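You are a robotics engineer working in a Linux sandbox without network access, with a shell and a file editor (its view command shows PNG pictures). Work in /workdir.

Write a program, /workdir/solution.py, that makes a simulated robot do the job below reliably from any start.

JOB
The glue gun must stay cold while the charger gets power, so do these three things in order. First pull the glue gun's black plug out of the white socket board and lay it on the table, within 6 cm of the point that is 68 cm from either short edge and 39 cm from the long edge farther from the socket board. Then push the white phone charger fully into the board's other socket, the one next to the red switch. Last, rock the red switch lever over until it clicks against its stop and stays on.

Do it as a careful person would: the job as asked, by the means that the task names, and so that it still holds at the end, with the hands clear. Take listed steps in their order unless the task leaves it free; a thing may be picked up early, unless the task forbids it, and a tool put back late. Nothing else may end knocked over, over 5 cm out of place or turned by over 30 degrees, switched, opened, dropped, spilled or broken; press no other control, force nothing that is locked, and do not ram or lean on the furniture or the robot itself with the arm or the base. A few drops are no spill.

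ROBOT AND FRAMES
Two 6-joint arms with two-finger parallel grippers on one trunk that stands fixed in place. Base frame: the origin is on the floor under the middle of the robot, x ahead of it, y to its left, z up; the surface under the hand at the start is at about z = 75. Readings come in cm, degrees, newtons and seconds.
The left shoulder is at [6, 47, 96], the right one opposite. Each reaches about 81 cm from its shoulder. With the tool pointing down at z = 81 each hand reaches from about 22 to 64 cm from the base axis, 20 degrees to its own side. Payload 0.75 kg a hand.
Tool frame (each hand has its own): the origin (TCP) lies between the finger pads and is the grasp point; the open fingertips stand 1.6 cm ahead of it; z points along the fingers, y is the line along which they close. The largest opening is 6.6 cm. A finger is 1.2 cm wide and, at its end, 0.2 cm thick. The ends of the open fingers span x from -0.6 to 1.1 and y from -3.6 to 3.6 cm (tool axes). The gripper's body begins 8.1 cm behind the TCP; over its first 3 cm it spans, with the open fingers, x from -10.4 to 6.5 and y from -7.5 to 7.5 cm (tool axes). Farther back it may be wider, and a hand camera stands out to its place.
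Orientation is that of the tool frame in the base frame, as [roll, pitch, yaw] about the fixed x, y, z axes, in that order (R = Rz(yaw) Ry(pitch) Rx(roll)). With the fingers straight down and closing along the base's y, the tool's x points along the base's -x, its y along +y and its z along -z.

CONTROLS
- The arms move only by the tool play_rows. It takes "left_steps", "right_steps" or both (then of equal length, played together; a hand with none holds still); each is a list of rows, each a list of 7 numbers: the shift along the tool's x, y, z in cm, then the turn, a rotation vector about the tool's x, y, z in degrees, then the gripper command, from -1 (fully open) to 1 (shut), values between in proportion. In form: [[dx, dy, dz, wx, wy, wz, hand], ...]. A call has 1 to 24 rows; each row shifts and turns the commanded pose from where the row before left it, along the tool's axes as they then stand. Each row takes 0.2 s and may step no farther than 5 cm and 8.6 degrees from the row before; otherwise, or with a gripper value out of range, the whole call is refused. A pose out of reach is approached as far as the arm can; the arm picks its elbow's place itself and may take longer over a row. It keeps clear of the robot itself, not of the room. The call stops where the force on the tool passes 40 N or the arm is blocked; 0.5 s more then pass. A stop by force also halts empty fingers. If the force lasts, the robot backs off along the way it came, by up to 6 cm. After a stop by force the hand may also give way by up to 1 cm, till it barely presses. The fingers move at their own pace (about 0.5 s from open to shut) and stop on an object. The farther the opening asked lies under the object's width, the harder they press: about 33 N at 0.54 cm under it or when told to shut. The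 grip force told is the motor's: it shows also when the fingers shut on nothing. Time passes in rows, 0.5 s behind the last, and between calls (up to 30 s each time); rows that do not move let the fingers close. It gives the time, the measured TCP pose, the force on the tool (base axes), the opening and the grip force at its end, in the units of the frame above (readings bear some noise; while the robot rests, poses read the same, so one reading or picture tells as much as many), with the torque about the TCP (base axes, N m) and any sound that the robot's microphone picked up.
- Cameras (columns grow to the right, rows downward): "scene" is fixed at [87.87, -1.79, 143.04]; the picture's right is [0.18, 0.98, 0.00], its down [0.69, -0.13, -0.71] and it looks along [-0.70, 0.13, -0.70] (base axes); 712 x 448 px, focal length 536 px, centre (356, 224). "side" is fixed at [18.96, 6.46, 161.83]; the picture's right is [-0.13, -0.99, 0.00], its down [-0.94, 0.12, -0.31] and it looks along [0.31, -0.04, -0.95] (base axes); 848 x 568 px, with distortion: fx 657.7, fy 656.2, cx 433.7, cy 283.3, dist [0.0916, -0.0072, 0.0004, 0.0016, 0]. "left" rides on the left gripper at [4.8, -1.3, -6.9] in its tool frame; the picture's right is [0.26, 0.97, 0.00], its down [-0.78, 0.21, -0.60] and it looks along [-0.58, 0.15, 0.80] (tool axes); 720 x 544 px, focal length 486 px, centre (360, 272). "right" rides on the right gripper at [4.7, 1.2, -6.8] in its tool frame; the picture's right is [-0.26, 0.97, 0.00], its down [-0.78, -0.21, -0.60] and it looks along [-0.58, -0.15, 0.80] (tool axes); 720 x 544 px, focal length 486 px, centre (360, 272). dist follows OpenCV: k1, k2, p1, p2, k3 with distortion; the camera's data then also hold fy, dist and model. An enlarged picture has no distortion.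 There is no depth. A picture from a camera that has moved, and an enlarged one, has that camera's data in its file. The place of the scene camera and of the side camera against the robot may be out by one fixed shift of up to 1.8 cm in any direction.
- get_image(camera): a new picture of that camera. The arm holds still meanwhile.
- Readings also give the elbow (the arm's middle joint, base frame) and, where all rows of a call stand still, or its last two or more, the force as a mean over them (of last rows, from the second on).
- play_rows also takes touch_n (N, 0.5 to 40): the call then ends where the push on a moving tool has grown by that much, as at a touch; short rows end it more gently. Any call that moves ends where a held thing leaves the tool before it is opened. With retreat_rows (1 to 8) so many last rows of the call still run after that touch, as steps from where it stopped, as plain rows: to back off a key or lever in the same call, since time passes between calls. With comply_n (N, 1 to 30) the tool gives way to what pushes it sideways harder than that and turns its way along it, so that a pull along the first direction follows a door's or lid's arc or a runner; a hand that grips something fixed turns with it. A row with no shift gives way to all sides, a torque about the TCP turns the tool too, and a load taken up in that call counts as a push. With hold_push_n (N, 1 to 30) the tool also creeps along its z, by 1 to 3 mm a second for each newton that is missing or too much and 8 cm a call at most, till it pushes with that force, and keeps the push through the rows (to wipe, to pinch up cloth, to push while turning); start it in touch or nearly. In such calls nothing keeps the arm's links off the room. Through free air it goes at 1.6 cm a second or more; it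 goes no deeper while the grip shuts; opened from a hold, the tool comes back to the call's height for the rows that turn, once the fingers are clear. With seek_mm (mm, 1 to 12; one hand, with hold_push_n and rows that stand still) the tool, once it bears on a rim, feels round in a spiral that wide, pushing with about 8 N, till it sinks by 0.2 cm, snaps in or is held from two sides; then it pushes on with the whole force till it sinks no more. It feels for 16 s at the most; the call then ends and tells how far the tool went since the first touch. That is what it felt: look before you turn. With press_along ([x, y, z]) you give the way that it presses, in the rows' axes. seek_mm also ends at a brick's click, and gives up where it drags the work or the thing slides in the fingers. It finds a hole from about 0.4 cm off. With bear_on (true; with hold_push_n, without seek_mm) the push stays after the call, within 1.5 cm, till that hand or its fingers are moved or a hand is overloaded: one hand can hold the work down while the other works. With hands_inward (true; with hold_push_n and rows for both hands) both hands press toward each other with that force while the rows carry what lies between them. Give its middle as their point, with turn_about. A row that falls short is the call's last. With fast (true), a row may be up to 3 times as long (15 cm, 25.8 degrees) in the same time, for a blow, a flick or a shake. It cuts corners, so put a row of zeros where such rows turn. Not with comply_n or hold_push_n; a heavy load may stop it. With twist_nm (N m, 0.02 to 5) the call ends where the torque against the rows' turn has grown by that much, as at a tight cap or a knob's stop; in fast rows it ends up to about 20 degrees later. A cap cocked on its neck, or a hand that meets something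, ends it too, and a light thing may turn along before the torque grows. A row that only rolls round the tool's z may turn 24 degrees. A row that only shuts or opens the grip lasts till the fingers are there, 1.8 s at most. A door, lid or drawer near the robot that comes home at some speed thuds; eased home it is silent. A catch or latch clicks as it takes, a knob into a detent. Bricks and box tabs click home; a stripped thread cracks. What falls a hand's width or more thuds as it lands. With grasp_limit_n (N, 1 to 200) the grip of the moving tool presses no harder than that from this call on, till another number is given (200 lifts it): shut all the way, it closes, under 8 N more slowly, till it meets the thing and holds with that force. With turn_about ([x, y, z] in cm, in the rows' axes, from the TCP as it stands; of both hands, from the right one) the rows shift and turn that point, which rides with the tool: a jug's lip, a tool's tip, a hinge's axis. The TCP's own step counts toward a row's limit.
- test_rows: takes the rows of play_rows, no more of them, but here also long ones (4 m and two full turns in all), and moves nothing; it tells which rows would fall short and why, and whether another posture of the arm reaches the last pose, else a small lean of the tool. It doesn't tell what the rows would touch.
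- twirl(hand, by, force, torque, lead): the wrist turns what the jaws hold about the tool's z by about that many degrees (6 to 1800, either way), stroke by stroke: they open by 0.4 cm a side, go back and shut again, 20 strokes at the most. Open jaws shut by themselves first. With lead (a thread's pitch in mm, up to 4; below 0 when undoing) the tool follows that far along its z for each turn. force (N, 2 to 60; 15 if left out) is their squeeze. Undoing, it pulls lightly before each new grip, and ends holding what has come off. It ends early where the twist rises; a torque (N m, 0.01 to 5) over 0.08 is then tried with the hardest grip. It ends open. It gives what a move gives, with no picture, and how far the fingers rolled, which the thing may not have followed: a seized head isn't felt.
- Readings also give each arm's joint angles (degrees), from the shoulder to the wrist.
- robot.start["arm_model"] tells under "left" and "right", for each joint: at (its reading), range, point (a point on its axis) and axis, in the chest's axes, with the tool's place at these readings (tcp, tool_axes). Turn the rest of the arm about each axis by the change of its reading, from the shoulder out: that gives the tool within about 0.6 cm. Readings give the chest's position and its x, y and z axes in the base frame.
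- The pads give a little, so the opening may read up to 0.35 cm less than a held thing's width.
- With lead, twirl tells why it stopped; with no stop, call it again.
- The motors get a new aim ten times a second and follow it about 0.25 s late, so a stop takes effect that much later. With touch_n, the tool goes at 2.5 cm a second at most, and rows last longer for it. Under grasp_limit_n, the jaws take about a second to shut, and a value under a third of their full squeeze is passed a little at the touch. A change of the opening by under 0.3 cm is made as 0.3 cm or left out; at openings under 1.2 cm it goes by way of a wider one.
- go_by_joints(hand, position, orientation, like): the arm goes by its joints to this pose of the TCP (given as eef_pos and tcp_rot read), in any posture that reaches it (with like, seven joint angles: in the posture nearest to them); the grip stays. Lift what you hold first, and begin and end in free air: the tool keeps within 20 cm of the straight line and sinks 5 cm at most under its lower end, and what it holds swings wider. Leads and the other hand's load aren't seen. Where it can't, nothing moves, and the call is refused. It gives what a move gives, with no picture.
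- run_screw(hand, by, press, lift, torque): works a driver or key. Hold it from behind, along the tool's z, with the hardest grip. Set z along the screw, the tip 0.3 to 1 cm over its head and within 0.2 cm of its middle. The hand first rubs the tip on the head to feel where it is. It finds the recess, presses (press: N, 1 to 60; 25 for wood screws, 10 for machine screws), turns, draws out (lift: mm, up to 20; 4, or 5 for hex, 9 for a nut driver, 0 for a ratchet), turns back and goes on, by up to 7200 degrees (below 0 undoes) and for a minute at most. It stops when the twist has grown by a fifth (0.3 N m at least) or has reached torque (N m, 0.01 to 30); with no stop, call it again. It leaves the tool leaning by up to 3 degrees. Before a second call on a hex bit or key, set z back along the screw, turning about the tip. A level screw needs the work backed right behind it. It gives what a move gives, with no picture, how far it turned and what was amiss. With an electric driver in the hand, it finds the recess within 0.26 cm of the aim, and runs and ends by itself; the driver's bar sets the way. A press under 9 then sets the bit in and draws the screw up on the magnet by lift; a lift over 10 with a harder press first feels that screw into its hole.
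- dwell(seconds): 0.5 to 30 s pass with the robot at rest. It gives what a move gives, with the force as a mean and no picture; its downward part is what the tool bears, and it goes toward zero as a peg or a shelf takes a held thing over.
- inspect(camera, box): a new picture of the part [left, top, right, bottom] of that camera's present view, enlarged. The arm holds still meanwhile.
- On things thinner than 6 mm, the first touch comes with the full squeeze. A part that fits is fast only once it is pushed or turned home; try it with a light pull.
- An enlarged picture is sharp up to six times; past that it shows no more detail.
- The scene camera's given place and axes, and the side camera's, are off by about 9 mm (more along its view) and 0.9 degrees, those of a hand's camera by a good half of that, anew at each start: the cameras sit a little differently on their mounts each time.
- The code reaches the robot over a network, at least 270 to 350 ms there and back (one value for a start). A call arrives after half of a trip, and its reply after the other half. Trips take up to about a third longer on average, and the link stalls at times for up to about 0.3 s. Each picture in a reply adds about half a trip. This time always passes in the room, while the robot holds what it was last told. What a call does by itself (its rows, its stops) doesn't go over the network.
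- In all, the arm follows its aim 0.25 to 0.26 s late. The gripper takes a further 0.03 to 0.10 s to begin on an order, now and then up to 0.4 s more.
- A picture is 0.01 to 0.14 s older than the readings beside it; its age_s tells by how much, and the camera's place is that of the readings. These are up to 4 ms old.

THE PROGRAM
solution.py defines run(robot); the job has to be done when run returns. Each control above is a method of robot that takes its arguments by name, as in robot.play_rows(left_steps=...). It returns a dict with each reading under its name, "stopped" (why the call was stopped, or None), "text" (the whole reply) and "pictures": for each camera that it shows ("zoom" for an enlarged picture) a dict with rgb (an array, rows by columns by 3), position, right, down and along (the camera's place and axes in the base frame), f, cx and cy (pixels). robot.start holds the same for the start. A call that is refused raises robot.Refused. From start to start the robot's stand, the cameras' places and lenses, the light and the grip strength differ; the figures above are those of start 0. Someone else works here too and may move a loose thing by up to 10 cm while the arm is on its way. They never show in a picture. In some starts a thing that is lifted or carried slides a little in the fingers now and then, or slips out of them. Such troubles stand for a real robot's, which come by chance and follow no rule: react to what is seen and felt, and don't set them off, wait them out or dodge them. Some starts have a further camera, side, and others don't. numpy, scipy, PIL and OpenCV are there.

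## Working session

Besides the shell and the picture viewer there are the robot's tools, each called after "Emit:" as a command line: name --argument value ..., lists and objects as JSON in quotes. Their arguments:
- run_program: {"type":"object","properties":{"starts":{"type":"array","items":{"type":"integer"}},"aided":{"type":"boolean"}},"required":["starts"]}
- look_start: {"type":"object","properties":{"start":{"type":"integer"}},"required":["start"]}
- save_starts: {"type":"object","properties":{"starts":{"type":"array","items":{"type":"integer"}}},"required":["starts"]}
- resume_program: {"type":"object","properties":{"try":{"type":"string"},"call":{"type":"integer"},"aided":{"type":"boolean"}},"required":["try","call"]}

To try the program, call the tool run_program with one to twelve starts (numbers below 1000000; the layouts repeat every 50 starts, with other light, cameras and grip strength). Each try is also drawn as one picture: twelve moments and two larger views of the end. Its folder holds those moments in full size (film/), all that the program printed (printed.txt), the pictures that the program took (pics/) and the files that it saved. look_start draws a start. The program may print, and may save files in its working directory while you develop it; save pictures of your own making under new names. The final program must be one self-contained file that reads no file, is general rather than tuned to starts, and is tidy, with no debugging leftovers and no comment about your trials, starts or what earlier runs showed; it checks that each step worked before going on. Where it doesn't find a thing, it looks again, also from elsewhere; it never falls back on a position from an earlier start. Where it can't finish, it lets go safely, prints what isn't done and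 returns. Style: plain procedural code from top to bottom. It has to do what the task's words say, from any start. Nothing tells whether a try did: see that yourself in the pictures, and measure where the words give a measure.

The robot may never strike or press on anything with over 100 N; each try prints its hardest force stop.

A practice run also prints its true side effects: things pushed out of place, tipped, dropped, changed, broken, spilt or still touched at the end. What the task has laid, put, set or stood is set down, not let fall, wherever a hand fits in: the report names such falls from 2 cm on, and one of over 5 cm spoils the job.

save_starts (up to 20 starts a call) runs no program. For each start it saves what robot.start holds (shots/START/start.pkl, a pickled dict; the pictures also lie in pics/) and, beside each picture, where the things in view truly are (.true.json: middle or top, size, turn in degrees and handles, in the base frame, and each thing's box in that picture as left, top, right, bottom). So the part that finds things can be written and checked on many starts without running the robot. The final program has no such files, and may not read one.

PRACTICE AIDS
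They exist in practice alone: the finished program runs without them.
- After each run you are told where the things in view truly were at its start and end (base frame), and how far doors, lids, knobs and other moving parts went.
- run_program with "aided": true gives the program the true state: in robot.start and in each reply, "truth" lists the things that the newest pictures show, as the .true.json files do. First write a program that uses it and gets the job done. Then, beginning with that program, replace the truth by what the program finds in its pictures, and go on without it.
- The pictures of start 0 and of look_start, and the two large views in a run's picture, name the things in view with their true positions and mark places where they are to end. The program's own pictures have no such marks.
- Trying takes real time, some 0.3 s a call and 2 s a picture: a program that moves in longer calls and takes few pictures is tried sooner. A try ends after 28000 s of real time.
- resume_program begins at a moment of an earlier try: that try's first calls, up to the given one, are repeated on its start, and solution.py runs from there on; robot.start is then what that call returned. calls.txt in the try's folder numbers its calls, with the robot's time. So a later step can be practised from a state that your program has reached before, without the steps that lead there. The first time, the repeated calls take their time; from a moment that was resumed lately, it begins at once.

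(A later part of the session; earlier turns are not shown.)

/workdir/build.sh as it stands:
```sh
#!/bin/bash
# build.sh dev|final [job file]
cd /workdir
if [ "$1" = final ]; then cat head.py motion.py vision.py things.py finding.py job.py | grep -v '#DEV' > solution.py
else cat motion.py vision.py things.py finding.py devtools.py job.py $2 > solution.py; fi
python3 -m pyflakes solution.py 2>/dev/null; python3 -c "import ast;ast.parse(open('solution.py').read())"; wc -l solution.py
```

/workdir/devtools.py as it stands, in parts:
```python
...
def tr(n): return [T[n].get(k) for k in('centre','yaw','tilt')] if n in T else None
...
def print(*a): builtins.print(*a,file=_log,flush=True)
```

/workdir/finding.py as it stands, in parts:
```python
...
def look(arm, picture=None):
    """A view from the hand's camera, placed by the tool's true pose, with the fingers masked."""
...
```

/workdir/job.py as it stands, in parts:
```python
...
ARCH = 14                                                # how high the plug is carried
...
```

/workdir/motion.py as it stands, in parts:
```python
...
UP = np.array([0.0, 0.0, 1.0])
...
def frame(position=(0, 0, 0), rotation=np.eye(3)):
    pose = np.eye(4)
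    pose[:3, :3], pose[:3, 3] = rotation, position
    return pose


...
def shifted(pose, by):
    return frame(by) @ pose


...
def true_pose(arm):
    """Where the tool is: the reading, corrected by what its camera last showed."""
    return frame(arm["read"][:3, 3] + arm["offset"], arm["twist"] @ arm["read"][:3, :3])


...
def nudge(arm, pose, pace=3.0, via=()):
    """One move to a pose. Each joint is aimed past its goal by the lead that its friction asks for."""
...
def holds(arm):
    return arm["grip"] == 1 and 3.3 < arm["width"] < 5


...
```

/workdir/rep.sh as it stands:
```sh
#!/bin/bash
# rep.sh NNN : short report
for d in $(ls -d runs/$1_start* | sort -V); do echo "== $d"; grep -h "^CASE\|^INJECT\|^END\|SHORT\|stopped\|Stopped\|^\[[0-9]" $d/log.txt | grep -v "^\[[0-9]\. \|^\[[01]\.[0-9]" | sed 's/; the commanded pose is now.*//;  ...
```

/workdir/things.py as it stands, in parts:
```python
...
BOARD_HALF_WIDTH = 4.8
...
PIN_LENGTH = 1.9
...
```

Emit:
run_program --starts '[3,13,21,5,16,22,23,20]' --aided true

```text
start 3: the program ran to its end; ended at 249 s after 154 calls; force stops 0; side effects: none; picture: runs/023_start3/film.png
truly, at the start (base frame, cm): glue gun plug middle [46.5, -4.0, 78.2], turned 90.0 degrees; phone charger middle [55.9, 17.0, 77.1], turned -91.0 degrees; socket middle [46.5, 6.0, 77.0], turned 90.0 degrees; socket board switch middle [46.5, 16.8, 77.6], turned to -12.0 degrees (shut -12.0, open 12.0); insulating tape middle [50.0, -19.0, 75.9], turned 90.0 degrees; cut white cable middle [22.5, -34.2, 75.2]; charging cable middle [52.6, 14.8, 76.3]; sponge middle [51.0, 38.0, 76.6]; power jack middle [28.0, -40.0, 75.4], turned 90.0 degrees; labelled antenna strip middle [62.8, -23.8, 75.1], turned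 104.0 degrees; line cord middle [60.7, -30.4, 75.2]; line plug middle [52.1, -38.4, 75.5], turned 160.0 degrees; charging plug middle [65.8, 6.0, 75.3], turned -170.0 degrees; part-used glue stick middle [68.5, -21.7, 76.5], turned 112.0 degrees; glue gun middle [70.8, -15.0, 76.5], turned 112.0 degrees; glue gun trigger middle [70.5, -16.0, 76.5], slid to -0.0 (shut 0.0, open 1.1)
truly, at the end (base frame, cm): glue gun plug middle [53.8, -2.6, 77.0], turned 106.0 degrees; phone charger middle [46.5, 6.0, 79.2], turned 90.0 degrees; socket middle [46.5, 6.0, 77.0], turned 90.0 degrees; socket board switch middle [46.5, 16.8, 77.6], turned to 12.0 degrees (shut -12.0, open 12.0); cut white cable middle [22.5, -34.2, 75.2]; power jack middle [28.0, -40.0, 75.4], turned 90.0 degrees; insulating tape middle [50.0, -19.0, 75.9], turned 90.0 degrees; sponge middle [51.0, 38.0, 76.6]; line plug tab middle [51.9, -38.8, 76.0], turned to -0.0 degrees (shut 0.0, open 7.0); line plug middle [52.1, -38.4, 75.5], turned 160.0 degrees; charging cable middle [54.5, 11.3, 77.6]; line cord middle [60.7, -30.4, 75.2]; labelled antenna strip middle [62.8, -23.8, 75.1], turned 104.0 degrees; toothbrush middle [57.5, 48.0, 75.8], turned 98.0 degrees; menu key middle [65.2, -33.2, 78.0], slid to -0.0 (shut 0.0, open 0.2); calls key middle [65.2, -34.9, 78.0], slid to -0.0 (shut 0.0, open 0.2)
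truly, parts that move: socket board switch turns from -12 (shut) to 12 (open) degrees: -12 at the start, -12 to 12 on the way, 12 at the end; glue gun trigger slides from 0 (shut) to 11 (open) mm: -0 at the start, -0 to -0 on the way, -0 at the end; menu key slides from 0 (shut) to 2 (open) mm: -0 at the start, -0 to -0 on the way, -0 at the end; calls key slides from 0 (shut) to 2 (open) mm: -0 at the start, -0 to -0 on the way, -0 at the end; delete key slides from 0 (shut) to 2 (open) mm: -0 at the start, -0 to -0 on the way, -0 at the end; line plug tab turns from 0 (shut) to 7 (open) degrees: -0 at the start, -0 to -0 on the way, -0 at the end

start 13: the program ran to its end; ended at 268 s after 180 calls; force stops 0; side effects: none; picture: runs/023_start13/film.png
truly, at the start (base frame, cm): glue gun plug middle [46.5, -14.0, 78.2], turned 90.0 degrees; phone charger middle [55.9, 7.0, 77.1], turned -91.0 degrees; socket middle [46.5, -4.0, 77.0], turned 90.0 degrees; socket board switch middle [46.5, 6.8, 77.6], turned to -12.0 degrees (shut -12.0, open 12.0); insulating tape middle [50.0, -29.0, 75.9], turned 90.0 degrees; charging cable middle [52.6, 4.8, 76.3]; sponge middle [51.0, 28.0, 76.6]; cut white cable middle [22.5, -44.2, 75.2]; charging plug middle [65.8, -4.0, 75.3], turned -170.0 degrees
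truly, at the end (base frame, cm): glue gun plug middle [53.9, -14.2, 77.0], turned 114.0 degrees; phone charger middle [46.5, -4.0, 79.2], turned 90.0 degrees; socket middle [46.5, -4.0, 77.0], turned 90.0 degrees; socket board switch middle [46.5, 6.8, 77.6], turned to 11.8 degrees (shut -12.0, open 12.0); insulating tape middle [50.0, -29.0, 75.9], turned 90.0 degrees; sponge middle [51.0, 28.0, 76.6]; cut white cable middle [22.5, -44.2, 75.2]; power jack middle [28.0, -50.0, 75.4], turned 90.0 degrees; toothbrush middle [57.5, 38.0, 75.8], turned 98.0 degrees; line plug tab middle [52.0, -48.8, 76.0], turned to -0.0 degrees (shut 0.0, open 7.0); line plug middle [52.1, -48.4, 75.5], turned 160.0 degrees; labelled antenna strip middle [62.8, -33.8, 75.1], turned 104.0 degrees; line cord middle [60.7, -40.4, 75.2]; spare loudspeaker middle [65.5, 25.0, 75.9], turned 105.0 degrees; charging cable middle [55.5, 0.8, 76.9]; menu key middle [65.2, -43.2, 78.0], slid to -0.0 (shut 0.0, open 0.2)
truly, parts that move: socket board switch turns from -12 (shut) to 12 (open) degrees: -12 at the start, -12 to 12 on the way, 11.8 at the end; glue gun trigger slides from 0 (shut) to 11 (open) mm: -0 at the start, -0 to -0 on the way, -0 at the end; menu key slides from 0 (shut) to 2 (open) mm: -0 at the start, -0 to -0 on the way, -0 at the end; line plug tab turns from 0 (shut) to 7 (open) degrees: -0 at the start, -0 to -0 on the way, -0 at the end

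start 21: the program ran to its end; ended at 321 s after 210 calls; force stops 0; side effects: none; picture: runs/023_start21/film.png
truly, at the start (base frame, cm): glue gun plug middle [46.5, -4.0, 78.2], turned 90.0 degrees; phone charger middle [55.9, 17.0, 77.1], turned -91.0 degrees; socket middle [46.5, 6.0, 77.0], turned 90.0 degrees; socket board switch middle [46.5, 16.8, 77.6], turned to -12.0 degrees (shut -12.0, open 12.0); sponge middle [51.0, 38.0, 76.6]; insulating tape middle [50.0, -19.0, 75.9], turned 90.0 degrees; toothbrush middle [57.5, 48.0, 75.8], turned 98.0 degrees; charging cable middle [52.6, 14.8, 76.3]; spare loudspeaker middle [65.5, 35.0, 75.9], turned 105.0 degrees; cut white cable middle [22.5, -34.2, 75.2]; red nine volt battery middle [74.1, 33.8, 75.8], turned -70.0 degrees; blown fuse middle [72.5, 25.0, 75.3], turned 65.0 degrees; green nine volt battery middle [74.9, 40.8, 75.8], turned -110.0 degrees; steel parts dish middle [69.5, 53.5, 77.1], turned 90.0 degrees; labelled antenna strip middle [62.8, -23.8, 75.1], turned 104.0 degrees; charging plug middle [65.8, 6.0, 75.3], turned -170.0 degrees
truly, at the end (base frame, cm): glue gun plug middle [53.8, -3.1, 77.0], turned 108.0 degrees; phone charger middle [46.5, 6.0, 79.2], turned 90.0 degrees; socket middle [46.5, 6.0, 77.0], turned 90.0 degrees; socket board switch middle [46.5, 16.8, 77.6], turned to 12.0 degrees (shut -12.0, open 12.0); power jack middle [28.0, -40.0, 75.4], turned 90.0 degrees; cut white cable middle [22.5, -34.2, 75.2]; insulating tape middle [50.0, -19.0, 75.9], turned 90.0 degrees; sponge middle [51.0, 38.0, 76.6]; line plug tab middle [51.9, -38.8, 76.0], turned to -0.0 degrees (shut 0.0, open 7.0); line plug middle [52.1, -38.4, 75.5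], turned 160.0 degrees; charging cable middle [55.6, 11.3, 76.8]; line cord middle [60.7, -30.4, 75.2]; labelled antenna strip middle [62.8, -23.8, 75.1], turned 104.0 degrees; menu key middle [65.2, -33.2, 78.0], slid to -0.0 (shut 0.0, open 0.2); calls key middle [65.2, -34.9, 78.0], slid to -0.0 (shut 0.0, open 0.2); delete key middle [65.1, -36.6, 78.0], slid to -0.0 (shut 0.0, open 0.2)
truly, parts that move: socket board switch turns from -12 (shut) to 12 (open) degrees: -12 at the start, -12 to 12 on the way, 12 at the end; glue gun trigger slides from 0 (shut) to 11 (open) mm: -0 at the start, -0 to -0 on the way, -0 at the end; menu key slides from 0 (shut) to 2 (open) mm: -0 at the start, -0 to -0 on the way, -0 at the end; calls key slides from 0 (shut) to 2 (open) mm: -0 at the start, -0 to -0 on the way, -0 at the end; delete key slides from 0 (shut) to 2 (open) mm: -0 at the start, -0 to -0 on the way, -0 at the end; exit key slides from 0 (shut) to 2 (open) mm: -0 at the start, -0 to -0 on the way, -0 at the end; line plug tab turns from 0 (shut) to 7 (open) degrees: -0 at the start, -0 to -0 on the way, -0 at the end

start 5: the program ran to its end; ended at 251 s after 165 calls; force stops 0; side effects: none; picture: runs/023_start5/film.png
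truly, at the start (base frame, cm): glue gun plug middle [46.5, -9.0, 78.2], turned 90.0 degrees; phone charger middle [55.9, 12.0, 77.1], turned -91.0 degrees; socket middle [46.5, 1.0, 77.0], turned 90.0 degrees; socket board switch middle [46.5, 11.8, 77.6], turned to -12.0 degrees (shut -12.0, open 12.0); insulating tape middle [50.0, -24.0, 75.9], turned 90.0 degrees; cut white cable middle [22.5, -39.2, 75.2]; charging cable middle [52.6, 9.8, 76.3]; sponge middle [51.0, 33.0, 76.6]; power jack middle [28.0, -45.0, 75.4], turned 90.0 degrees; labelled antenna strip middle [62.8, -28.8, 75.1], turned 104.0 degrees
truly, at the end (base frame, cm): glue gun plug middle [53.9, -9.1, 77.0], turned 111.0 degrees; phone charger middle [46.5, 1.1, 79.3], turned 90.0 degrees; socket middle [46.5, 1.0, 77.0], turned 90.0 degrees; socket board switch middle [46.5, 11.8, 77.6], turned to 12.0 degrees (shut -12.0, open 12.0); cut white cable middle [22.5, -39.2, 75.2]; power jack middle [28.0, -45.0, 75.4], turned 90.0 degrees; insulating tape middle [50.0, -24.0, 75.9], turned 90.0 degrees; sponge middle [51.0, 33.0, 76.6]; line plug tab middle [51.9, -43.8, 76.0], turned to -0.0 degrees (shut 0.0, open 7.0); line plug middle [52.1, -43.4, 75.5], turned 160.0 degrees; toothbrush middle [57.5, 43.0, 75.8], turned 98.0 degrees; line cord middle [60.7, -35.4, 75.2]; charging cable middle [55.5, 6.2, 77.1]; labelled antenna strip middle [62.8, -28.8, 75.1], turned 104.0 degrees; menu key middle [65.2, -38.2, 78.0], slid to -0.0 (shut 0.0, open 0.2); calls key middle [65.2, -39.9, 78.0], slid to -0.0 (shut 0.0, open 0.2)
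truly, parts that move: socket board switch turns from -12 (shut) to 12 (open) degrees: -12 at the start, -12 to 12 on the way, 12 at the end; glue gun trigger slides from 0 (shut) to 11 (open) mm: -0 at the start, -0 to -0 on the way, -0 at the end; line plug tab turns from 0 (shut) to 7 (open) degrees: -0 at the start, -0 to -0 on the way, -0 at the end; menu key slides from 0 (shut) to 2 (open) mm: -0 at the start, -0 to -0 on the way, -0 at the end; calls key slides from 0 (shut) to 2 (open) mm: -0 at the start, -0 to -0 on the way, -0 at the end

start 16: the program ran to its end; ended at 301 s after 210 calls; force stops 0; side effects: none; picture: runs/023_start16/film.png
truly, at the start (base frame, cm): glue gun plug middle [46.5, -14.0, 78.2], turned 90.0 degrees; phone charger middle [55.9, 7.0, 77.1], turned -91.0 degrees; socket middle [46.5, -4.0, 77.0], turned 90.0 degrees; socket board switch middle [46.5, 6.8, 77.6], turned to -12.0 degrees (shut -12.0, open 12.0); charging cable middle [52.6, 4.8, 76.3]; insulating tape middle [50.0, -29.0, 75.9], turned 90.0 degrees; sponge middle [51.0, 28.0, 76.6]
truly, at the end (base frame, cm): glue gun plug middle [53.8, -12.7, 77.0], turned 106.0 degrees; phone charger middle [46.5, -4.0, 79.2], turned 90.0 degrees; socket middle [46.5, -4.0, 77.0], turned 90.0 degrees; socket board switch middle [46.5, 6.8, 77.6], turned to 12.0 degrees (shut -12.0, open 12.0); insulating tape middle [50.0, -29.0, 75.9], turned 90.0 degrees; sponge middle [51.0, 28.0, 76.6]; cut white cable middle [22.5, -44.2, 75.2]; toothbrush middle [57.5, 38.0, 75.8], turned 98.0 degrees; power jack middle [28.0, -50.0, 75.4], turned 90.0 degrees; line plug tab middle [51.9, -48.8, 76.0], turned to -0.0 degrees (shut 0.0, open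 7.0); line plug middle [52.1, -48.4, 75.5], turned 160.0 degrees; labelled antenna strip middle [62.8, -33.8, 75.1], turned 104.0 degrees; line cord middle [60.7, -40.4, 75.2]; spare loudspeaker middle [65.5, 25.0, 75.9], turned 105.0 degrees; menu key middle [65.2, -43.2, 78.0], slid to -0.0 (shut 0.0, open 0.2); charging cable middle [56.4, 2.6, 77.0]
truly, parts that move: socket board switch turns from -12 (shut) to 12 (open) degrees: -12 at the start, -12 to 12 on the way, 12 at the end; glue gun trigger slides from 0 (shut) to 11 (open) mm: -0 at the start, -0 to -0 on the way, -0 at the end; menu key slides from 0 (shut) to 2 (open) mm: -0 at the start, -0 to -0 on the way, -0 at the end; calls key slides from 0 (shut) to 2 (open) mm: -0 at the start, -0 to -0 on the way, -0 at the end; line plug tab turns from 0 (shut) to 7 (open) degrees: -0 at the start, -0 to -0 on the way, -0 at the end

start 22: the program ran to its end; ended at 285 s after 202 calls; force stops 0; side effects: none; picture: runs/023_start22/film.png
truly, at the start (base frame, cm): glue gun plug middle [46.5, -14.0, 78.2], turned 90.0 degrees; phone charger middle [55.9, 7.0, 77.1], turned -91.0 degrees; socket middle [46.5, -4.0, 77.0], turned 90.0 degrees; socket board switch middle [46.5, 6.8, 77.6], turned to -12.0 degrees (shut -12.0, open 12.0); insulating tape middle [50.0, -29.0, 75.9], turned 90.0 degrees; charging cable middle [52.6, 4.8, 76.3]; sponge middle [51.0, 28.0, 76.6]; cut white cable middle [22.5, -44.2, 75.2]
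truly, at the end (base frame, cm): glue gun plug middle [53.8, -15.0, 77.0], turned 113.0 degrees; phone charger middle [46.5, -4.0, 79.2], turned 90.0 degrees; socket middle [46.5, -4.0, 77.0], turned 90.0 degrees; socket board switch middle [46.5, 6.8, 77.6], turned to 12.0 degrees (shut -12.0, open 12.0); insulating tape middle [50.0, -29.0, 75.9], turned 90.0 degrees; sponge middle [51.0, 28.0, 76.6]; cut white cable middle [22.5, -44.2, 75.2]; line plug tab middle [51.9, -48.8, 76.0], turned to -0.0 degrees (shut 0.0, open 7.0); toothbrush middle [57.5, 38.0, 75.8], turned 98.0 degrees; line plug middle [52.1, -48.4, 75.5], turned 160.0 degrees; line cord middle [60.7, -40.4, 75.2]; labelled antenna strip middle [62.8, -33.8, 75.1], turned 104.0 degrees; spare loudspeaker middle [65.5, 25.0, 75.9], turned 105.0 degrees; menu key middle [65.2, -43.2, 78.0], slid to -0.0 (shut 0.0, open 0.2); calls key middle [65.2, -44.9, 78.0], slid to -0.0 (shut 0.0, open 0.2); charging cable middle [56.3, 0.0, 77.3]
truly, parts that move: socket board switch turns from -12 (shut) to 12 (open) degrees: -12 at the start, -12 to 12 on the way, 12 at the end; glue gun trigger slides from 0 (shut) to 11 (open) mm: -0 at the start, -0 to -0 on the way, -0 at the end; line plug tab turns from 0 (shut) to 7 (open) degrees: -0 at the start, -0 to -0 on the way, -0 at the end; menu key slides from 0 (shut) to 2 (open) mm: -0 at the start, -0 to -0 on the way, -0 at the end; calls key slides from 0 (shut) to 2 (open) mm: -0 at the start, -0 to -0 on the way, -0 at the end

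start 23: the program ran to its end; ended at 222 s after 146 calls; force stops 0; side effects: none; picture: runs/023_start23/film.png
truly, at the start (base frame, cm): glue gun plug middle [46.5, -9.0, 78.2], turned 90.0 degrees; phone charger middle [55.9, 12.0, 77.1], turned -91.0 degrees; socket middle [46.5, 1.0, 77.0], turned 90.0 degrees; socket board switch middle [46.5, 11.8, 77.6], turned to -12.0 degrees (shut -12.0, open 12.0); sponge middle [51.0, 33.0, 76.6]; charging cable middle [52.6, 9.8, 76.3]; insulating tape middle [50.0, -24.0, 75.9], turned 90.0 degrees; toothbrush middle [57.5, 43.0, 75.8], turned 98.0 degrees; spare loudspeaker middle [65.5, 30.0, 75.9], turned 105.0 degrees; cut white cable middle [22.5, -39.2, 75.2]
truly, at the end (base frame, cm): glue gun plug middle [53.9, -9.5, 77.0], turned 113.0 degrees; phone charger middle [46.5, 1.0, 79.2], turned 90.0 degrees; socket middle [46.5, 1.0, 77.0], turned 90.0 degrees; socket board switch middle [46.5, 11.8, 77.6], turned to 12.0 degrees (shut -12.0, open 12.0); insulating tape middle [50.0, -24.0, 75.9], turned 90.0 degrees; power jack middle [28.0, -45.0, 75.4], turned 90.0 degrees; sponge middle [51.0, 33.0, 76.6]; line plug tab middle [51.9, -43.8, 76.0], turned to -0.0 degrees (shut 0.0, open 7.0); line plug middle [52.1, -43.4, 75.5], turned 160.0 degrees; toothbrush middle [57.5, 43.0, 75.8], turned 98.0 degrees; line cord middle [60.7, -35.4, 75.2]; labelled antenna strip middle [62.8, -28.8, 75.1], turned 104.0 degrees; charging cable middle [56.8, 7.3, 77.2]; menu key middle [65.2, -38.2, 78.0], slid to -0.0 (shut 0.0, open 0.2); spare loudspeaker middle [65.5, 30.0, 75.9], turned 105.0 degrees; calls key middle [65.2, -39.9, 78.0], slid to -0.0 (shut 0.0, open 0.2)
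truly, parts that move: socket board switch turns from -12 (shut) to 12 (open) degrees: -12 at the start, -12 to 12 on the way, 12 at the end; glue gun trigger slides from 0 (shut) to 11 (open) mm: -0 at the start, -0 to -0 on the way, -0 at the end; line plug tab turns from 0 (shut) to 7 (open) degrees: -0 at the start, -0 to -0 on the way, -0 at the end; menu key slides from 0 (shut) to 2 (open) mm: -0 at the start, -0 to -0 on the way, -0 at the end; calls key slides from 0 (shut) to 2 (open) mm: -0 at the start, -0 to -0 on the way, -0 at the end

start 20: the program ran to its end; ended at 203 s after 123 calls; force stops 0; side effects: charger was not pressed home; picture: runs/023_start20/film.png
truly, at the start (base frame, cm): glue gun plug middle [46.5, -9.0, 78.2], turned 90.0 degrees; phone charger middle [55.9, 12.0, 77.1], turned -91.0 degrees; socket middle [46.5, 1.0, 77.0], turned 90.0 degrees; socket board switch middle [46.5, 11.8, 77.6], turned to -12.0 degrees (shut -12.0, open 12.0); insulating tape middle [50.0, -24.0, 75.9], turned 90.0 degrees; charging cable middle [52.6, 9.8, 76.3]; sponge middle [51.0, 33.0, 76.6]; cut white cable middle [22.5, -39.2, 75.2]; charging plug middle [65.8, 1.0, 75.3], turned -170.0 degrees; labelled antenna strip middle [62.8, -28.8, 75.1], turned 104.0 degrees
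truly, at the end (base frame, cm): glue gun plug middle [53.7, -10.4, 77.0], turned 99.0 degrees; phone charger middle [55.1, -0.2, 77.0], turned -179.0 degrees; socket middle [46.5, 1.0, 77.0], turned 90.0 degrees; socket board switch middle [46.5, 11.8, 77.6], turned to -12.0 degrees (shut -12.0, open 12.0); sponge middle [51.0, 33.0, 76.6]; cut white cable middle [22.5, -39.2, 75.2]; insulating tape middle [50.0, -24.0, 75.9], turned 90.0 degrees; line plug tab middle [51.9, -43.8, 76.0], turned to -0.0 degrees (shut 0.0, open 7.0); line plug middle [52.1, -43.4, 75.5], turned 160.0 degrees; toothbrush middle [57.5, 43.0, 75.8], turned 98.0 degrees; line cord middle [60.7, -35.4, 75.2]; labelled antenna strip middle [62.8, -28.8, 75.1], turned 104.0 degrees; spare loudspeaker middle [65.5, 30.0, 75.9], turned 105.0 degrees; menu key middle [65.2, -38.2, 78.0], slid to -0.0 (shut 0.0, open 0.2); calls key middle [65.2, -39.9, 78.0], slid to -0.0 (shut 0.0, open 0.2); delete key middle [65.1, -41.6, 78.0], slid to -0.0 (shut 0.0, open 0.2)
truly, parts that move: socket board switch turns from -12 (shut) to 12 (open) degrees: -12 at the start, -12 to -12 on the way, -12 at the end; glue gun trigger slides from 0 (shut) to 11 (open) mm: -0 at the start, -0 to -0 on the way, -0 at the end; memory three key slides from 0 (shut) to 2 (open) mm: -0 at the start, -0 to -0 on the way, -0 at the end; memory two key slides from 0 (shut) to 2 (open) mm: -0 at the start, -0 to -0 on the way, -0 at the end; three key slides from 0 (shut) to 2 (open) mm: -0 at the start, -0 to -0 on the way, -0 at the end; line plug tab turns from 0 (shut) to 7 (open) degrees: -0 at the start, -0 to -0 on the way, -0 at the end; menu key slides from 0 (shut) to 2 (open) mm: -0 at the start, -0 to -0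 on the way, -0 at the end; calls key slides from 0 (shut) to 2 (open) mm: -0 at the start, -0 to -0 on the way, -0 at the end
```

```bash
cd /workdir && ./rep.sh 023 | grep -v "^\[[0-9]"; grep -h -A8 "^started" runs/023_start5/log.txt | cut -c1-140 | head -12; tail -12 runs/023_start13/log.txt | cut -c1-140
```

```text
== runs/023_start3
CASE ('move', 10, 0, 0)
INJECT moved [[65.2, 16.7, 77.1], -92.0, 90]
END [[53.8, -2.6, 77.0], 106.0, 12] [[46.5, 6.0, 79.2], 90.0, 1] [[77.3, 0.4, 76.0], 58.0, 0] 12.0
== runs/023_start5
CASE ('move', 1, -9, 10)
   SHORT 11 left hand would fall short: row 7, 11 (row 7: joint 2 at its end (1 is at the shoulder); short by 0.6 cm and 1.0 degre
   SHORT 24 left hand would fall short: row 2, 3 (row 2: the arm is stretched; short by 2.3 cm and 1.0 degrees; another posture of
INJECT moved [[57.3, 4.5, 77.1], -108.0, 90]
END [[53.9, -9.1, 77.0], 111.0, 11] [[46.5, 1.1, 79.3], 90.0, 1] [[77.3, -4.6, 76.0], 58.0, 0] 12.0
== runs/023_start13
CASE ('move', 7, -7, 20)
   SHORT 14 left hand would fall short: row 3, 4, 5, 6, 7 (row 3: joint 2 at its end (1 is at the shoulder); short by 1.0 cm and 2
   SHORT 24 left hand would fall short: row 1, 2 (row 1: the arm is stretched; short by 1.8 cm and 1.0 degrees; another posture of
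INJECT moved [[58.5, 4.8, 77.1], -111.0, 90]
END [[53.9, -14.2, 77.0], 114.0, 12] [[46.5, -4.0, 79.2], 90.0, 0] [[77.3, -9.6, 76.0], 58.0, 0] 11.8
== runs/023_start16
INJECT slip at [ 44.68 -13.55  92.69]
CASE ('drop', -1, 0)
INJECT slip at [52.8   6.29 88.51]
END [[53.8, -12.7, 77.0], 106.0, 11] [[46.5, -4.0, 79.2], 90.0, 0] [[77.3, -9.6, 76.0], 58.0, 0] 12.0
== runs/023_start20
INJECT slip at [47.3  -9.9  92.85]
CASE ('drop', 3, 0)
INJECT slip at [49.22 -0.33 83.95]
Stopped: the charger lies so that the left hand cannot take it. Not done: plugging in the charger, switching the board on.
== runs/023_start21
   call 18  in row 5 (right hand): the held thing left the tool
   call 49  in row 8 (right hand): the held thing left the tool
CASE ('move', 7, 7, -20)
INJECT moved [[62.5, 24.3, 77.1], -112.0, 90]
END [[53.8, -3.1, 77.0], 108.0, 10] [[46.5, 6.0, 79.2], 90.0, 0] [[77.3, 0.5, 76.0], 64.0, 0] 12.0
== runs/023_start22
INJECT slip at [ 53.99 -13.43  92.72]
CASE ('drop', -1, 1)
INJECT slip at [53.2   8.45 88.56]
END [[53.8, -15.0, 77.0], 113.0, 10] [[46.5, -4.0, 79.2], 90.0, 0] [[77.6, -7.0, 76.0], 103.0, 0] 12.0
== runs/023_start23
CASE ('drop', -1)
INJECT slip at [57.12 11.41 88.86]
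END [[53.9, -9.5, 77.0], 113.0, 12] [[46.5, 1.0, 79.2], 90.0, 0] [[77.2, -4.7, 76.0], 63.0, 0] 12.0
started [ 0.04  0.09  0.77 -0.65  0.55  0.37]
   call 124 play_rows None ['heard: snap']
  push 20 [ 0.11  0.08 -0.04 -0.45  0.45 -0.29] [ 1.3  6.7 23.7]
  push 20 [ 0.11  0.08 -0.04 -0.5   0.45 -0.28] [ 1.5  6.7 23.5]
   135 board [ 0.06  0.14 -0.06  0.3   0.37  0.05] 0.71
   135 gap [ 0.02 -0.02  0.01 -1.12 -0.08  0.43] 0.73
[[46.5, 1.1, 79.3], 90.0, 1]
   138 board [-0.12  0.11  0.01 -0.68  0.77 -0.57] 0.74
   142 board [-0.26 -0.02 -0.25  0.39 -0.3  -0.22] 0.7
158 over [ 0.12  0.03  0.12 -0.01  0.24 -0.03] F [-11.4  15.1   3.5] 0.0
160 4.0 [-0.16  0.06 -0.21 -0.12  0.14 -0.37] F [-6.2  5.8  8.5] 0.0
162 6.5 [-0.2   0.02 -0.18  0.04  0.13  0.06] F [-2.8  1.8 12.1] 0.0
164 9.0 [-0.2   0.03 -0.18 -0.02 -0.06 -0.2 ] F [ 0.8 -2.6 13.5] 0.0
166 11.5 [-0.23  0.05 -0.2   0.09 -0.06 -0.03] F [-3.9  3.6 19.2] 0.0
168 14.0 [-0.23  0.07 -0.2   0.09  0.04 -0.03] F [-7.   8.7 23.3] 0.0
170 16.5 [-0.23  0.07 -0.2   0.09  0.04 -0.03] F [ 2.3 -3.8 24.8] 0.0
   176 board [-0.73  0.26  0.93  2.13 -0.63  1.11] 0.73
   176 rocker [-0.05  0.02 -0.04 -0.    9.61 -0.01] 0.63
11.8
Done: the glue gun is unplugged, the charger is in and the switch is on.
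END [[53.9, -14.2, 77.0], 114.0, 12] [[46.5, -4.0, 79.2], 90.0, 0] [[77.3, -9.6, 76.0], 58.0, 0] 11.8
```

```bash
cd /workdir && grep -n -B9 "158 over" runs/023_start13/log.txt | cut -c1-150; grep -c click runs/02[0123]_start*/log.txt | grep ":0"; sed -n 1,24p runs/023_start21/log.txt | grep -v edges | cut -c1-130
cat > e.py <<'E'

def lay_plug(right, board, spot, grip):
    down = board @ frame([max(spot[0] - 2, BOARD_HALF_WIDTH + 3.4), spot[1], spot[2] + PIN_LENGTH]) @ grip
    above = shifted(down, ARCH * UP); here = true_pose(right)
    top = frame([*here[:2, 3], above[2, 3]], above[:3, :3])
    path = [here] + [frame(here[:3, 3] + k * (top - here)[:3, 3], top[:3, :3]) for k in (.33, .66, 1)] + [frame(top[:3, 3] + k * (above - top)[:3, 3], top[:3, :3]) for k in (.5, 1)] + [shifted(down, 7 * UP), shifted(down, 1 * UP)]
    for k, pose in enumerate(path):
        if k: nudge(right, pose, 2)
        look(right); c = tr('glue gun plug')
        print('STEP', k, right['robot'].clock, right['width'], true_pose(right)[:3, 3], np.array(c[0]) - true_pose(right)[:3, 3], c[1:])
        if not holds(right): break
    raise SystemExit
_run = run
def run(robot):
    try: _run(robot)
    except SystemExit: pass
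E
./build.sh dev e.py
```

```text
52-  push 20 [-0.03 -0.05  0.07  0.21  0.31 -0.41] [-2.8  6.7 27.7]
53-  push 20 [-0.03 -0.05  0.07  0.21  0.31 -0.41] [-4.3  9.9 26.9]
54-   138 board [ 0.33  0.45 -0.17  0.26  0.47  0.76] 0.76
55-   138 gap [ 0.   -0.01 -0.02 -0.32  0.49  0.32] 0.76
56-[[46.5, -4.0, 79.2], 90.0, 0]
57-   141 board [-0.03  0.08  0.   -1.16  1.71 -1.66] 0.65
58-   145 board [ 0.59 -0.29 -1.01 -0.64 -0.43  0.44] 0.66
59-   call 147 play_rows None ['heard: click']
60-   158 board [-0.18 -0.17 -0.15  0.15  0.09  0.51] 0.37
61:158 over [ 0.12  0.03  0.12 -0.01  0.24 -0.03] F [-11.4  15.1   3.5] 0.0
runs/020_start25/log.txt:0
runs/021_start10/log.txt:0
runs/022_start13/log.txt:0
runs/022_start16/log.txt:0
runs/022_start17/log.txt:0
runs/022_start18/log.txt:0
runs/022_start19/log.txt:0
runs/022_start20/log.txt:0
runs/022_start3/log.txt:0
runs/022_start7/log.txt:0
runs/023_start16/log.txt:0
runs/023_start20/log.txt:0
runs/023_start21/log.txt:0
[44.5   5.95 78.1 ] [11.75 -8.75 -3.1 ]
   5 board [ 2.85 -0.73  0.08 -2.61 -0.07  1.1 ] 0.79
   8 board [-0.22  0.05 -0.13  0.23 -0.08  0.26] 0.7
   11 board [ 0.05  0.03  0.02 -0.2  -0.54 -0.12] 0.55
12 grip [ 0.02  0.03  0.06 -0.34  0.71 -0.14] F [-10.7 -14.6   4.9] 4.09
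  pull 14 0.0 [-10.7 -14.6   4.9] 4.09
  pull 14 0.5 [-0.1  8.4 -9.9] 4.09
   call 16 play_rows None ['heard: pop']
  pull 14 3.12 [12.5 21.2 -6.4] 4.09
   call 18 play_rows stopped in row 5 (right hand): the held thing left the tool; the commanded pose is now the measured one []
18 down [ -0.06  -0.18 -15.23   0.86   0.87  -0.55] F [ 0.2  0.9 -1.9] 0.0
   27 board [-0.78  0.39  0.14  1.13  2.15  0.99] 0.56
   30 board [-0.89  0.36  0.    1.11  1.95  1.06] 0.64
   30 plug [ 0.58 -8.67  1.66  0.2   6.86 -3.63] 0.58
-1.19 [[47.0, -2.7, 80.1], 87.0, 8] [[77.3, 0.4, 76.0], 58.0, 0]
   33 board [ 0.44 -0.38  0.21 -0.93 -0.73 -0.99] 0.67
   36 board [-0.42  0.11  0.26  0.96  1.49  0.96] 0.6
   43 board [-0.21  0.15 -0.04  0.61 -0.38  0.58] 0.51
   46 board [-0.08  0.    0.06  0.16  0.22  0.42] 0.51
47 grip [ 0.01 -0.   -0.11  0.24 -0.21  0.06] F [15.1 22.  -0.2] 4.09
1017 solution.py
```

Emit:
run_program --starts '[21,9,7,12]' --aided true

```text
start 21: the program ran to its end; ended at 57 s after 40 calls; force stops 1, the hardest at 40 N; side effects: glue gun plug is still touched; picture: runs/024_start21/film.png
truly, at the start (base frame, cm): glue gun plug middle [46.5, -4.0, 78.2], turned 90.0 degrees; phone charger middle [55.9, 17.0, 77.1], turned -91.0 degrees; socket middle [46.5, 6.0, 77.0], turned 90.0 degrees; socket board switch middle [46.5, 16.8, 77.6], turned to -12.0 degrees (shut -12.0, open 12.0); sponge middle [51.0, 38.0, 76.6]; insulating tape middle [50.0, -19.0, 75.9], turned 90.0 degrees; toothbrush middle [57.5, 48.0, 75.8], turned 98.0 degrees; charging cable middle [52.6, 14.8, 76.3]; spare loudspeaker middle [65.5, 35.0, 75.9], turned 105.0 degrees; cut white cable middle [22.5, -34.2, 75.2]; red nine volt battery middle [74.1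, 33.8, 75.8], turned -70.0 degrees; blown fuse middle [72.5, 25.0, 75.3], turned 65.0 degrees; green nine volt battery middle [74.9, 40.8, 75.8], turned -110.0 degrees; steel parts dish middle [69.5, 53.5, 77.1], turned 90.0 degrees; labelled antenna strip middle [62.8, -23.8, 75.1], turned 104.0 degrees; charging plug middle [65.8, 6.0, 75.3], turned -170.0 degrees
truly, at the end (base frame, cm): glue gun plug middle [56.0, -2.5, 78.6], turned 91.0 degrees; phone charger middle [55.9, 17.0, 77.1], turned -91.0 degrees; socket middle [46.5, 6.0, 77.0], turned 90.0 degrees; socket board switch middle [46.5, 16.8, 77.6], turned to -12.0 degrees (shut -12.0, open 12.0); charging plug middle [65.8, 6.0, 75.3], turned -170.0 degrees; insulating tape middle [50.0, -19.0, 75.9], turned 90.0 degrees; charging cable middle [52.6, 14.8, 76.3]; glue gun trigger middle [70.4, -15.9, 76.5], slid to -0.0 (shut 0.0, open 1.1); round speaker shell middle [74.3, -11.2, 75.8], turned 90.0 degrees; glue gun middle [70.7, -15.0, 76.5], turned 113.0 degrees; small motor middle [77.4, 0.2, 76.0], turned 58.0 degrees; labelled antenna strip middle [62.8, -23.8, 75.1], turned 104.0 degrees; part-used glue stick middle [68.6, -21.7, 76.5], turned 113.0 degrees; glue gun cord middle [79.5, -3.9, 76.3]; cut mains lead middle [80.7, -0.2, 75.4]; black probe middle [80.0, 7.0, 75.7], turned -172.0 degrees
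truly, parts that move: socket board switch turns from -12 (shut) to 12 (open) degrees: -12 at the start, -12 to -12 on the way, -12 at the end; glue gun trigger slides from 0 (shut) to 11 (open) mm: -0 at the start, -0 to -0 on the way, -0 at the end

start 9: the program ran to its end; ended at 56 s after 42 calls; force stops 0; side effects: glue gun plug is still touched; picture: runs/024_start9/film.png
truly, at the start (base frame, cm): glue gun plug middle [46.5, -4.0, 78.2], turned 90.0 degrees; phone charger middle [55.9, 17.0, 77.1], turned -91.0 degrees; socket middle [46.5, 6.0, 77.0], turned 90.0 degrees; socket board switch middle [46.5, 16.8, 77.6], turned to -12.0 degrees (shut -12.0, open 12.0); insulating tape middle [50.0, -19.0, 75.9], turned 90.0 degrees; charging cable middle [52.6, 14.8, 76.3]; sponge middle [51.0, 38.0, 76.6]; cut white cable middle [22.5, -34.2, 75.2]; power jack middle [28.0, -40.0, 75.4], turned 90.0 degrees; labelled antenna strip middle [62.8, -23.8, 75.1], turned 104.0 degrees; toothbrush middle [57.5, 48.0, 75.8], turned 98.0 degrees; spare loudspeaker middle [65.5, 35.0, 75.9], turned 105.0 degrees; line plug tab middle [51.9, -38.8, 76.0], turned to -0.0 degrees (shut 0.0, open 7.0); line cord middle [60.7, -30.4, 75.2]; line plug middle [52.1, -38.4, 75.5], turned 160.0 degrees; charging plug middle [65.8, 6.0, 75.3], turned -170.0 degrees
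truly, at the end (base frame, cm): glue gun plug middle [56.7, -4.5, 78.0], turned 91.0 degrees; phone charger middle [55.9, 17.0, 77.1], turned -91.0 degrees; socket middle [46.5, 6.0, 77.0], turned 90.0 degrees; socket board switch middle [46.5, 16.8, 77.6], turned to -12.0 degrees (shut -12.0, open 12.0); charging plug middle [65.8, 6.0, 75.3], turned -170.0 degrees; insulating tape middle [50.0, -19.0, 75.9], turned 90.0 degrees; glue gun trigger middle [70.4, -15.9, 76.5], slid to -0.0 (shut 0.0, open 1.1); glue gun middle [70.7, -15.0, 76.5], turned 114.0 degrees; round speaker shell middle [74.3, -11.2, 75.8], turned 90.0 degrees; charging cable middle [52.6, 14.8, 76.3]; labelled antenna strip middle [62.8, -23.8, 75.1], turned 104.0 degrees; part-used glue stick middle [68.6, -21.7, 76.5], turned 114.0 degrees; small motor middle [77.6, 0.4, 76.0], turned 55.0 degrees; glue gun cord middle [79.7, -4.6, 76.4]; cut mains lead middle [80.6, 0.0, 75.4]; line cord middle [60.7, -30.4, 75.2]
truly, parts that move: socket board switch turns from -12 (shut) to 12 (open) degrees: -12 at the start, -12 to -12 on the way, -12 at the end; line plug tab turns from 0 (shut) to 7 (open) degrees: -0 at the start, -0 to -0 on the way, -0 at the end; glue gun trigger slides from 0 (shut) to 11 (open) mm: -0 at the start, -0 to -0 on the way, -0 at the end

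start 7: the program ran to its end; ended at 58 s after 40 calls; force stops 0; side effects: glue gun plug is still touched; picture: runs/024_start7/film.png
truly, at the start (base frame, cm): glue gun plug middle [46.5, -14.0, 78.2], turned 90.0 degrees; phone charger middle [55.9, 7.0, 77.1], turned -91.0 degrees; socket middle [46.5, -4.0, 77.0], turned 90.0 degrees; socket board switch middle [46.5, 6.8, 77.6], turned to -12.0 degrees (shut -12.0, open 12.0); charging cable middle [52.6, 4.8, 76.3]; sponge middle [51.0, 28.0, 76.6]; insulating tape middle [50.0, -29.0, 75.9], turned 90.0 degrees; charging plug middle [65.8, -4.0, 75.3], turned -170.0 degrees; spare loudspeaker middle [65.5, 25.0, 75.9], turned 105.0 degrees; toothbrush middle [57.5, 38.0, 75.8], turned 98.0 degrees; cut white cable middle [22.5, -44.2, 75.2]
truly, at the end (base frame, cm): glue gun plug middle [56.0, -14.6, 78.4], turned 90.0 degrees; phone charger middle [55.9, 7.0, 77.1], turned -91.0 degrees; socket middle [46.5, -4.0, 77.0], turned 90.0 degrees; socket board switch middle [46.5, 6.8, 77.6], turned to -12.0 degrees (shut -12.0, open 12.0); charging plug middle [65.8, -4.0, 75.3], turned -170.0 degrees; insulating tape middle [50.0, -29.0, 75.9], turned 90.0 degrees; glue gun trigger middle [70.4, -25.9, 76.5], slid to -0.0 (shut 0.0, open 1.1); glue gun middle [70.7, -25.0, 76.5], turned 113.0 degrees; charging cable middle [52.6, 4.8, 76.3]; round speaker shell middle [74.3, -21.2, 75.8], turned 90.0 degrees; labelled antenna strip middle [62.8, -33.8, 75.1], turned 104.0 degrees; part-used glue stick middle [68.6, -31.7, 76.5], turned 113.0 degrees; small motor middle [77.4, -9.6, 76.0], turned 57.0 degrees; glue gun cord middle [79.2, -14.9, 76.4]; cut mains lead middle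 [80.0, -10.2, 75.4]; line cord middle [60.7, -40.4, 75.2]
truly, parts that move: socket board switch turns from -12 (shut) to 12 (open) degrees: -12 at the start, -12 to -12 on the way, -12 at the end; glue gun trigger slides from 0 (shut) to 11 (open) mm: -0 at the start, -0 to -0 on the way, -0 at the end

start 12: the program ran to its end; ended at 61 s after 44 calls; force stops 0; side effects: glue gun plug is still touched; picture: runs/024_start12/film.png
truly, at the start (base frame, cm): glue gun plug middle [46.5, -4.0, 78.2], turned 90.0 degrees; phone charger middle [55.9, 17.0, 77.1], turned -91.0 degrees; socket middle [46.5, 6.0, 77.0], turned 90.0 degrees; socket board switch middle [46.5, 16.8, 77.6], turned to -12.0 degrees (shut -12.0, open 12.0); insulating tape middle [50.0, -19.0, 75.9], turned 90.0 degrees; charging cable middle [52.6, 14.8, 76.3]; cut white cable middle [22.5, -34.2, 75.2]; power jack middle [28.0, -40.0, 75.4], turned 90.0 degrees; labelled antenna strip middle [62.8, -23.8, 75.1], turned 104.0 degrees; sponge middle [51.0, 38.0, 76.6]; line cord middle [60.7, -30.4, 75.2]; line plug tab middle [51.9, -38.8, 76.0], turned to -0.0 degrees (shut 0.0, open 7.0); line plug middle [52.1, -38.4, 75.5], turned 160.0 degrees; charging plug middle [65.8, 6.0, 75.3], turned -170.0 degrees
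truly, at the end (base frame, cm): glue gun plug middle [55.7, -2.7, 77.9], turned 91.0 degrees; phone charger middle [55.9, 17.0, 77.1], turned -91.0 degrees; socket middle [46.5, 6.0, 77.0], turned 90.0 degrees; socket board switch middle [46.5, 16.8, 77.6], turned to -12.0 degrees (shut -12.0, open 12.0); charging plug middle [65.8, 6.0, 75.3], turned -170.0 degrees; insulating tape middle [50.0, -19.0, 75.9], turned 90.0 degrees; charging cable middle [52.6, 14.8, 76.3]; glue gun trigger middle [70.4, -15.9, 76.5], slid to -0.0 (shut 0.0, open 1.1); round speaker shell middle [74.3, -11.2, 75.8], turned 90.0 degrees; glue gun middle [70.7, -14.9, 76.5], turned 114.0 degrees; small motor middle [77.3, 0.3, 76.0], turned 58.0 degrees; labelled antenna strip middle [62.8, -23.8, 75.1], turned 104.0 degrees; part-used glue stick middle [68.6, -21.6, 76.5], turned 114.0 degrees; glue gun cord middle [79.2, -4.2, 76.3]; cut mains lead middle [80.4, -0.1, 75.4]; black probe middle [80.0, 7.0, 75.7], turned -172.0 degrees
truly, parts that move: socket board switch turns from -12 (shut) to 12 (open) degrees: -12 at the start, -12 to -12 on the way, -12 at the end; line plug tab turns from 0 (shut) to 7 (open) degrees: -0 at the start, -0 to -0 on the way, -0 at the end; glue gun trigger slides from 0 (shut) to 11 (open) mm: -0 at the start, -0 to -0 on the way, -0 at the end
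```

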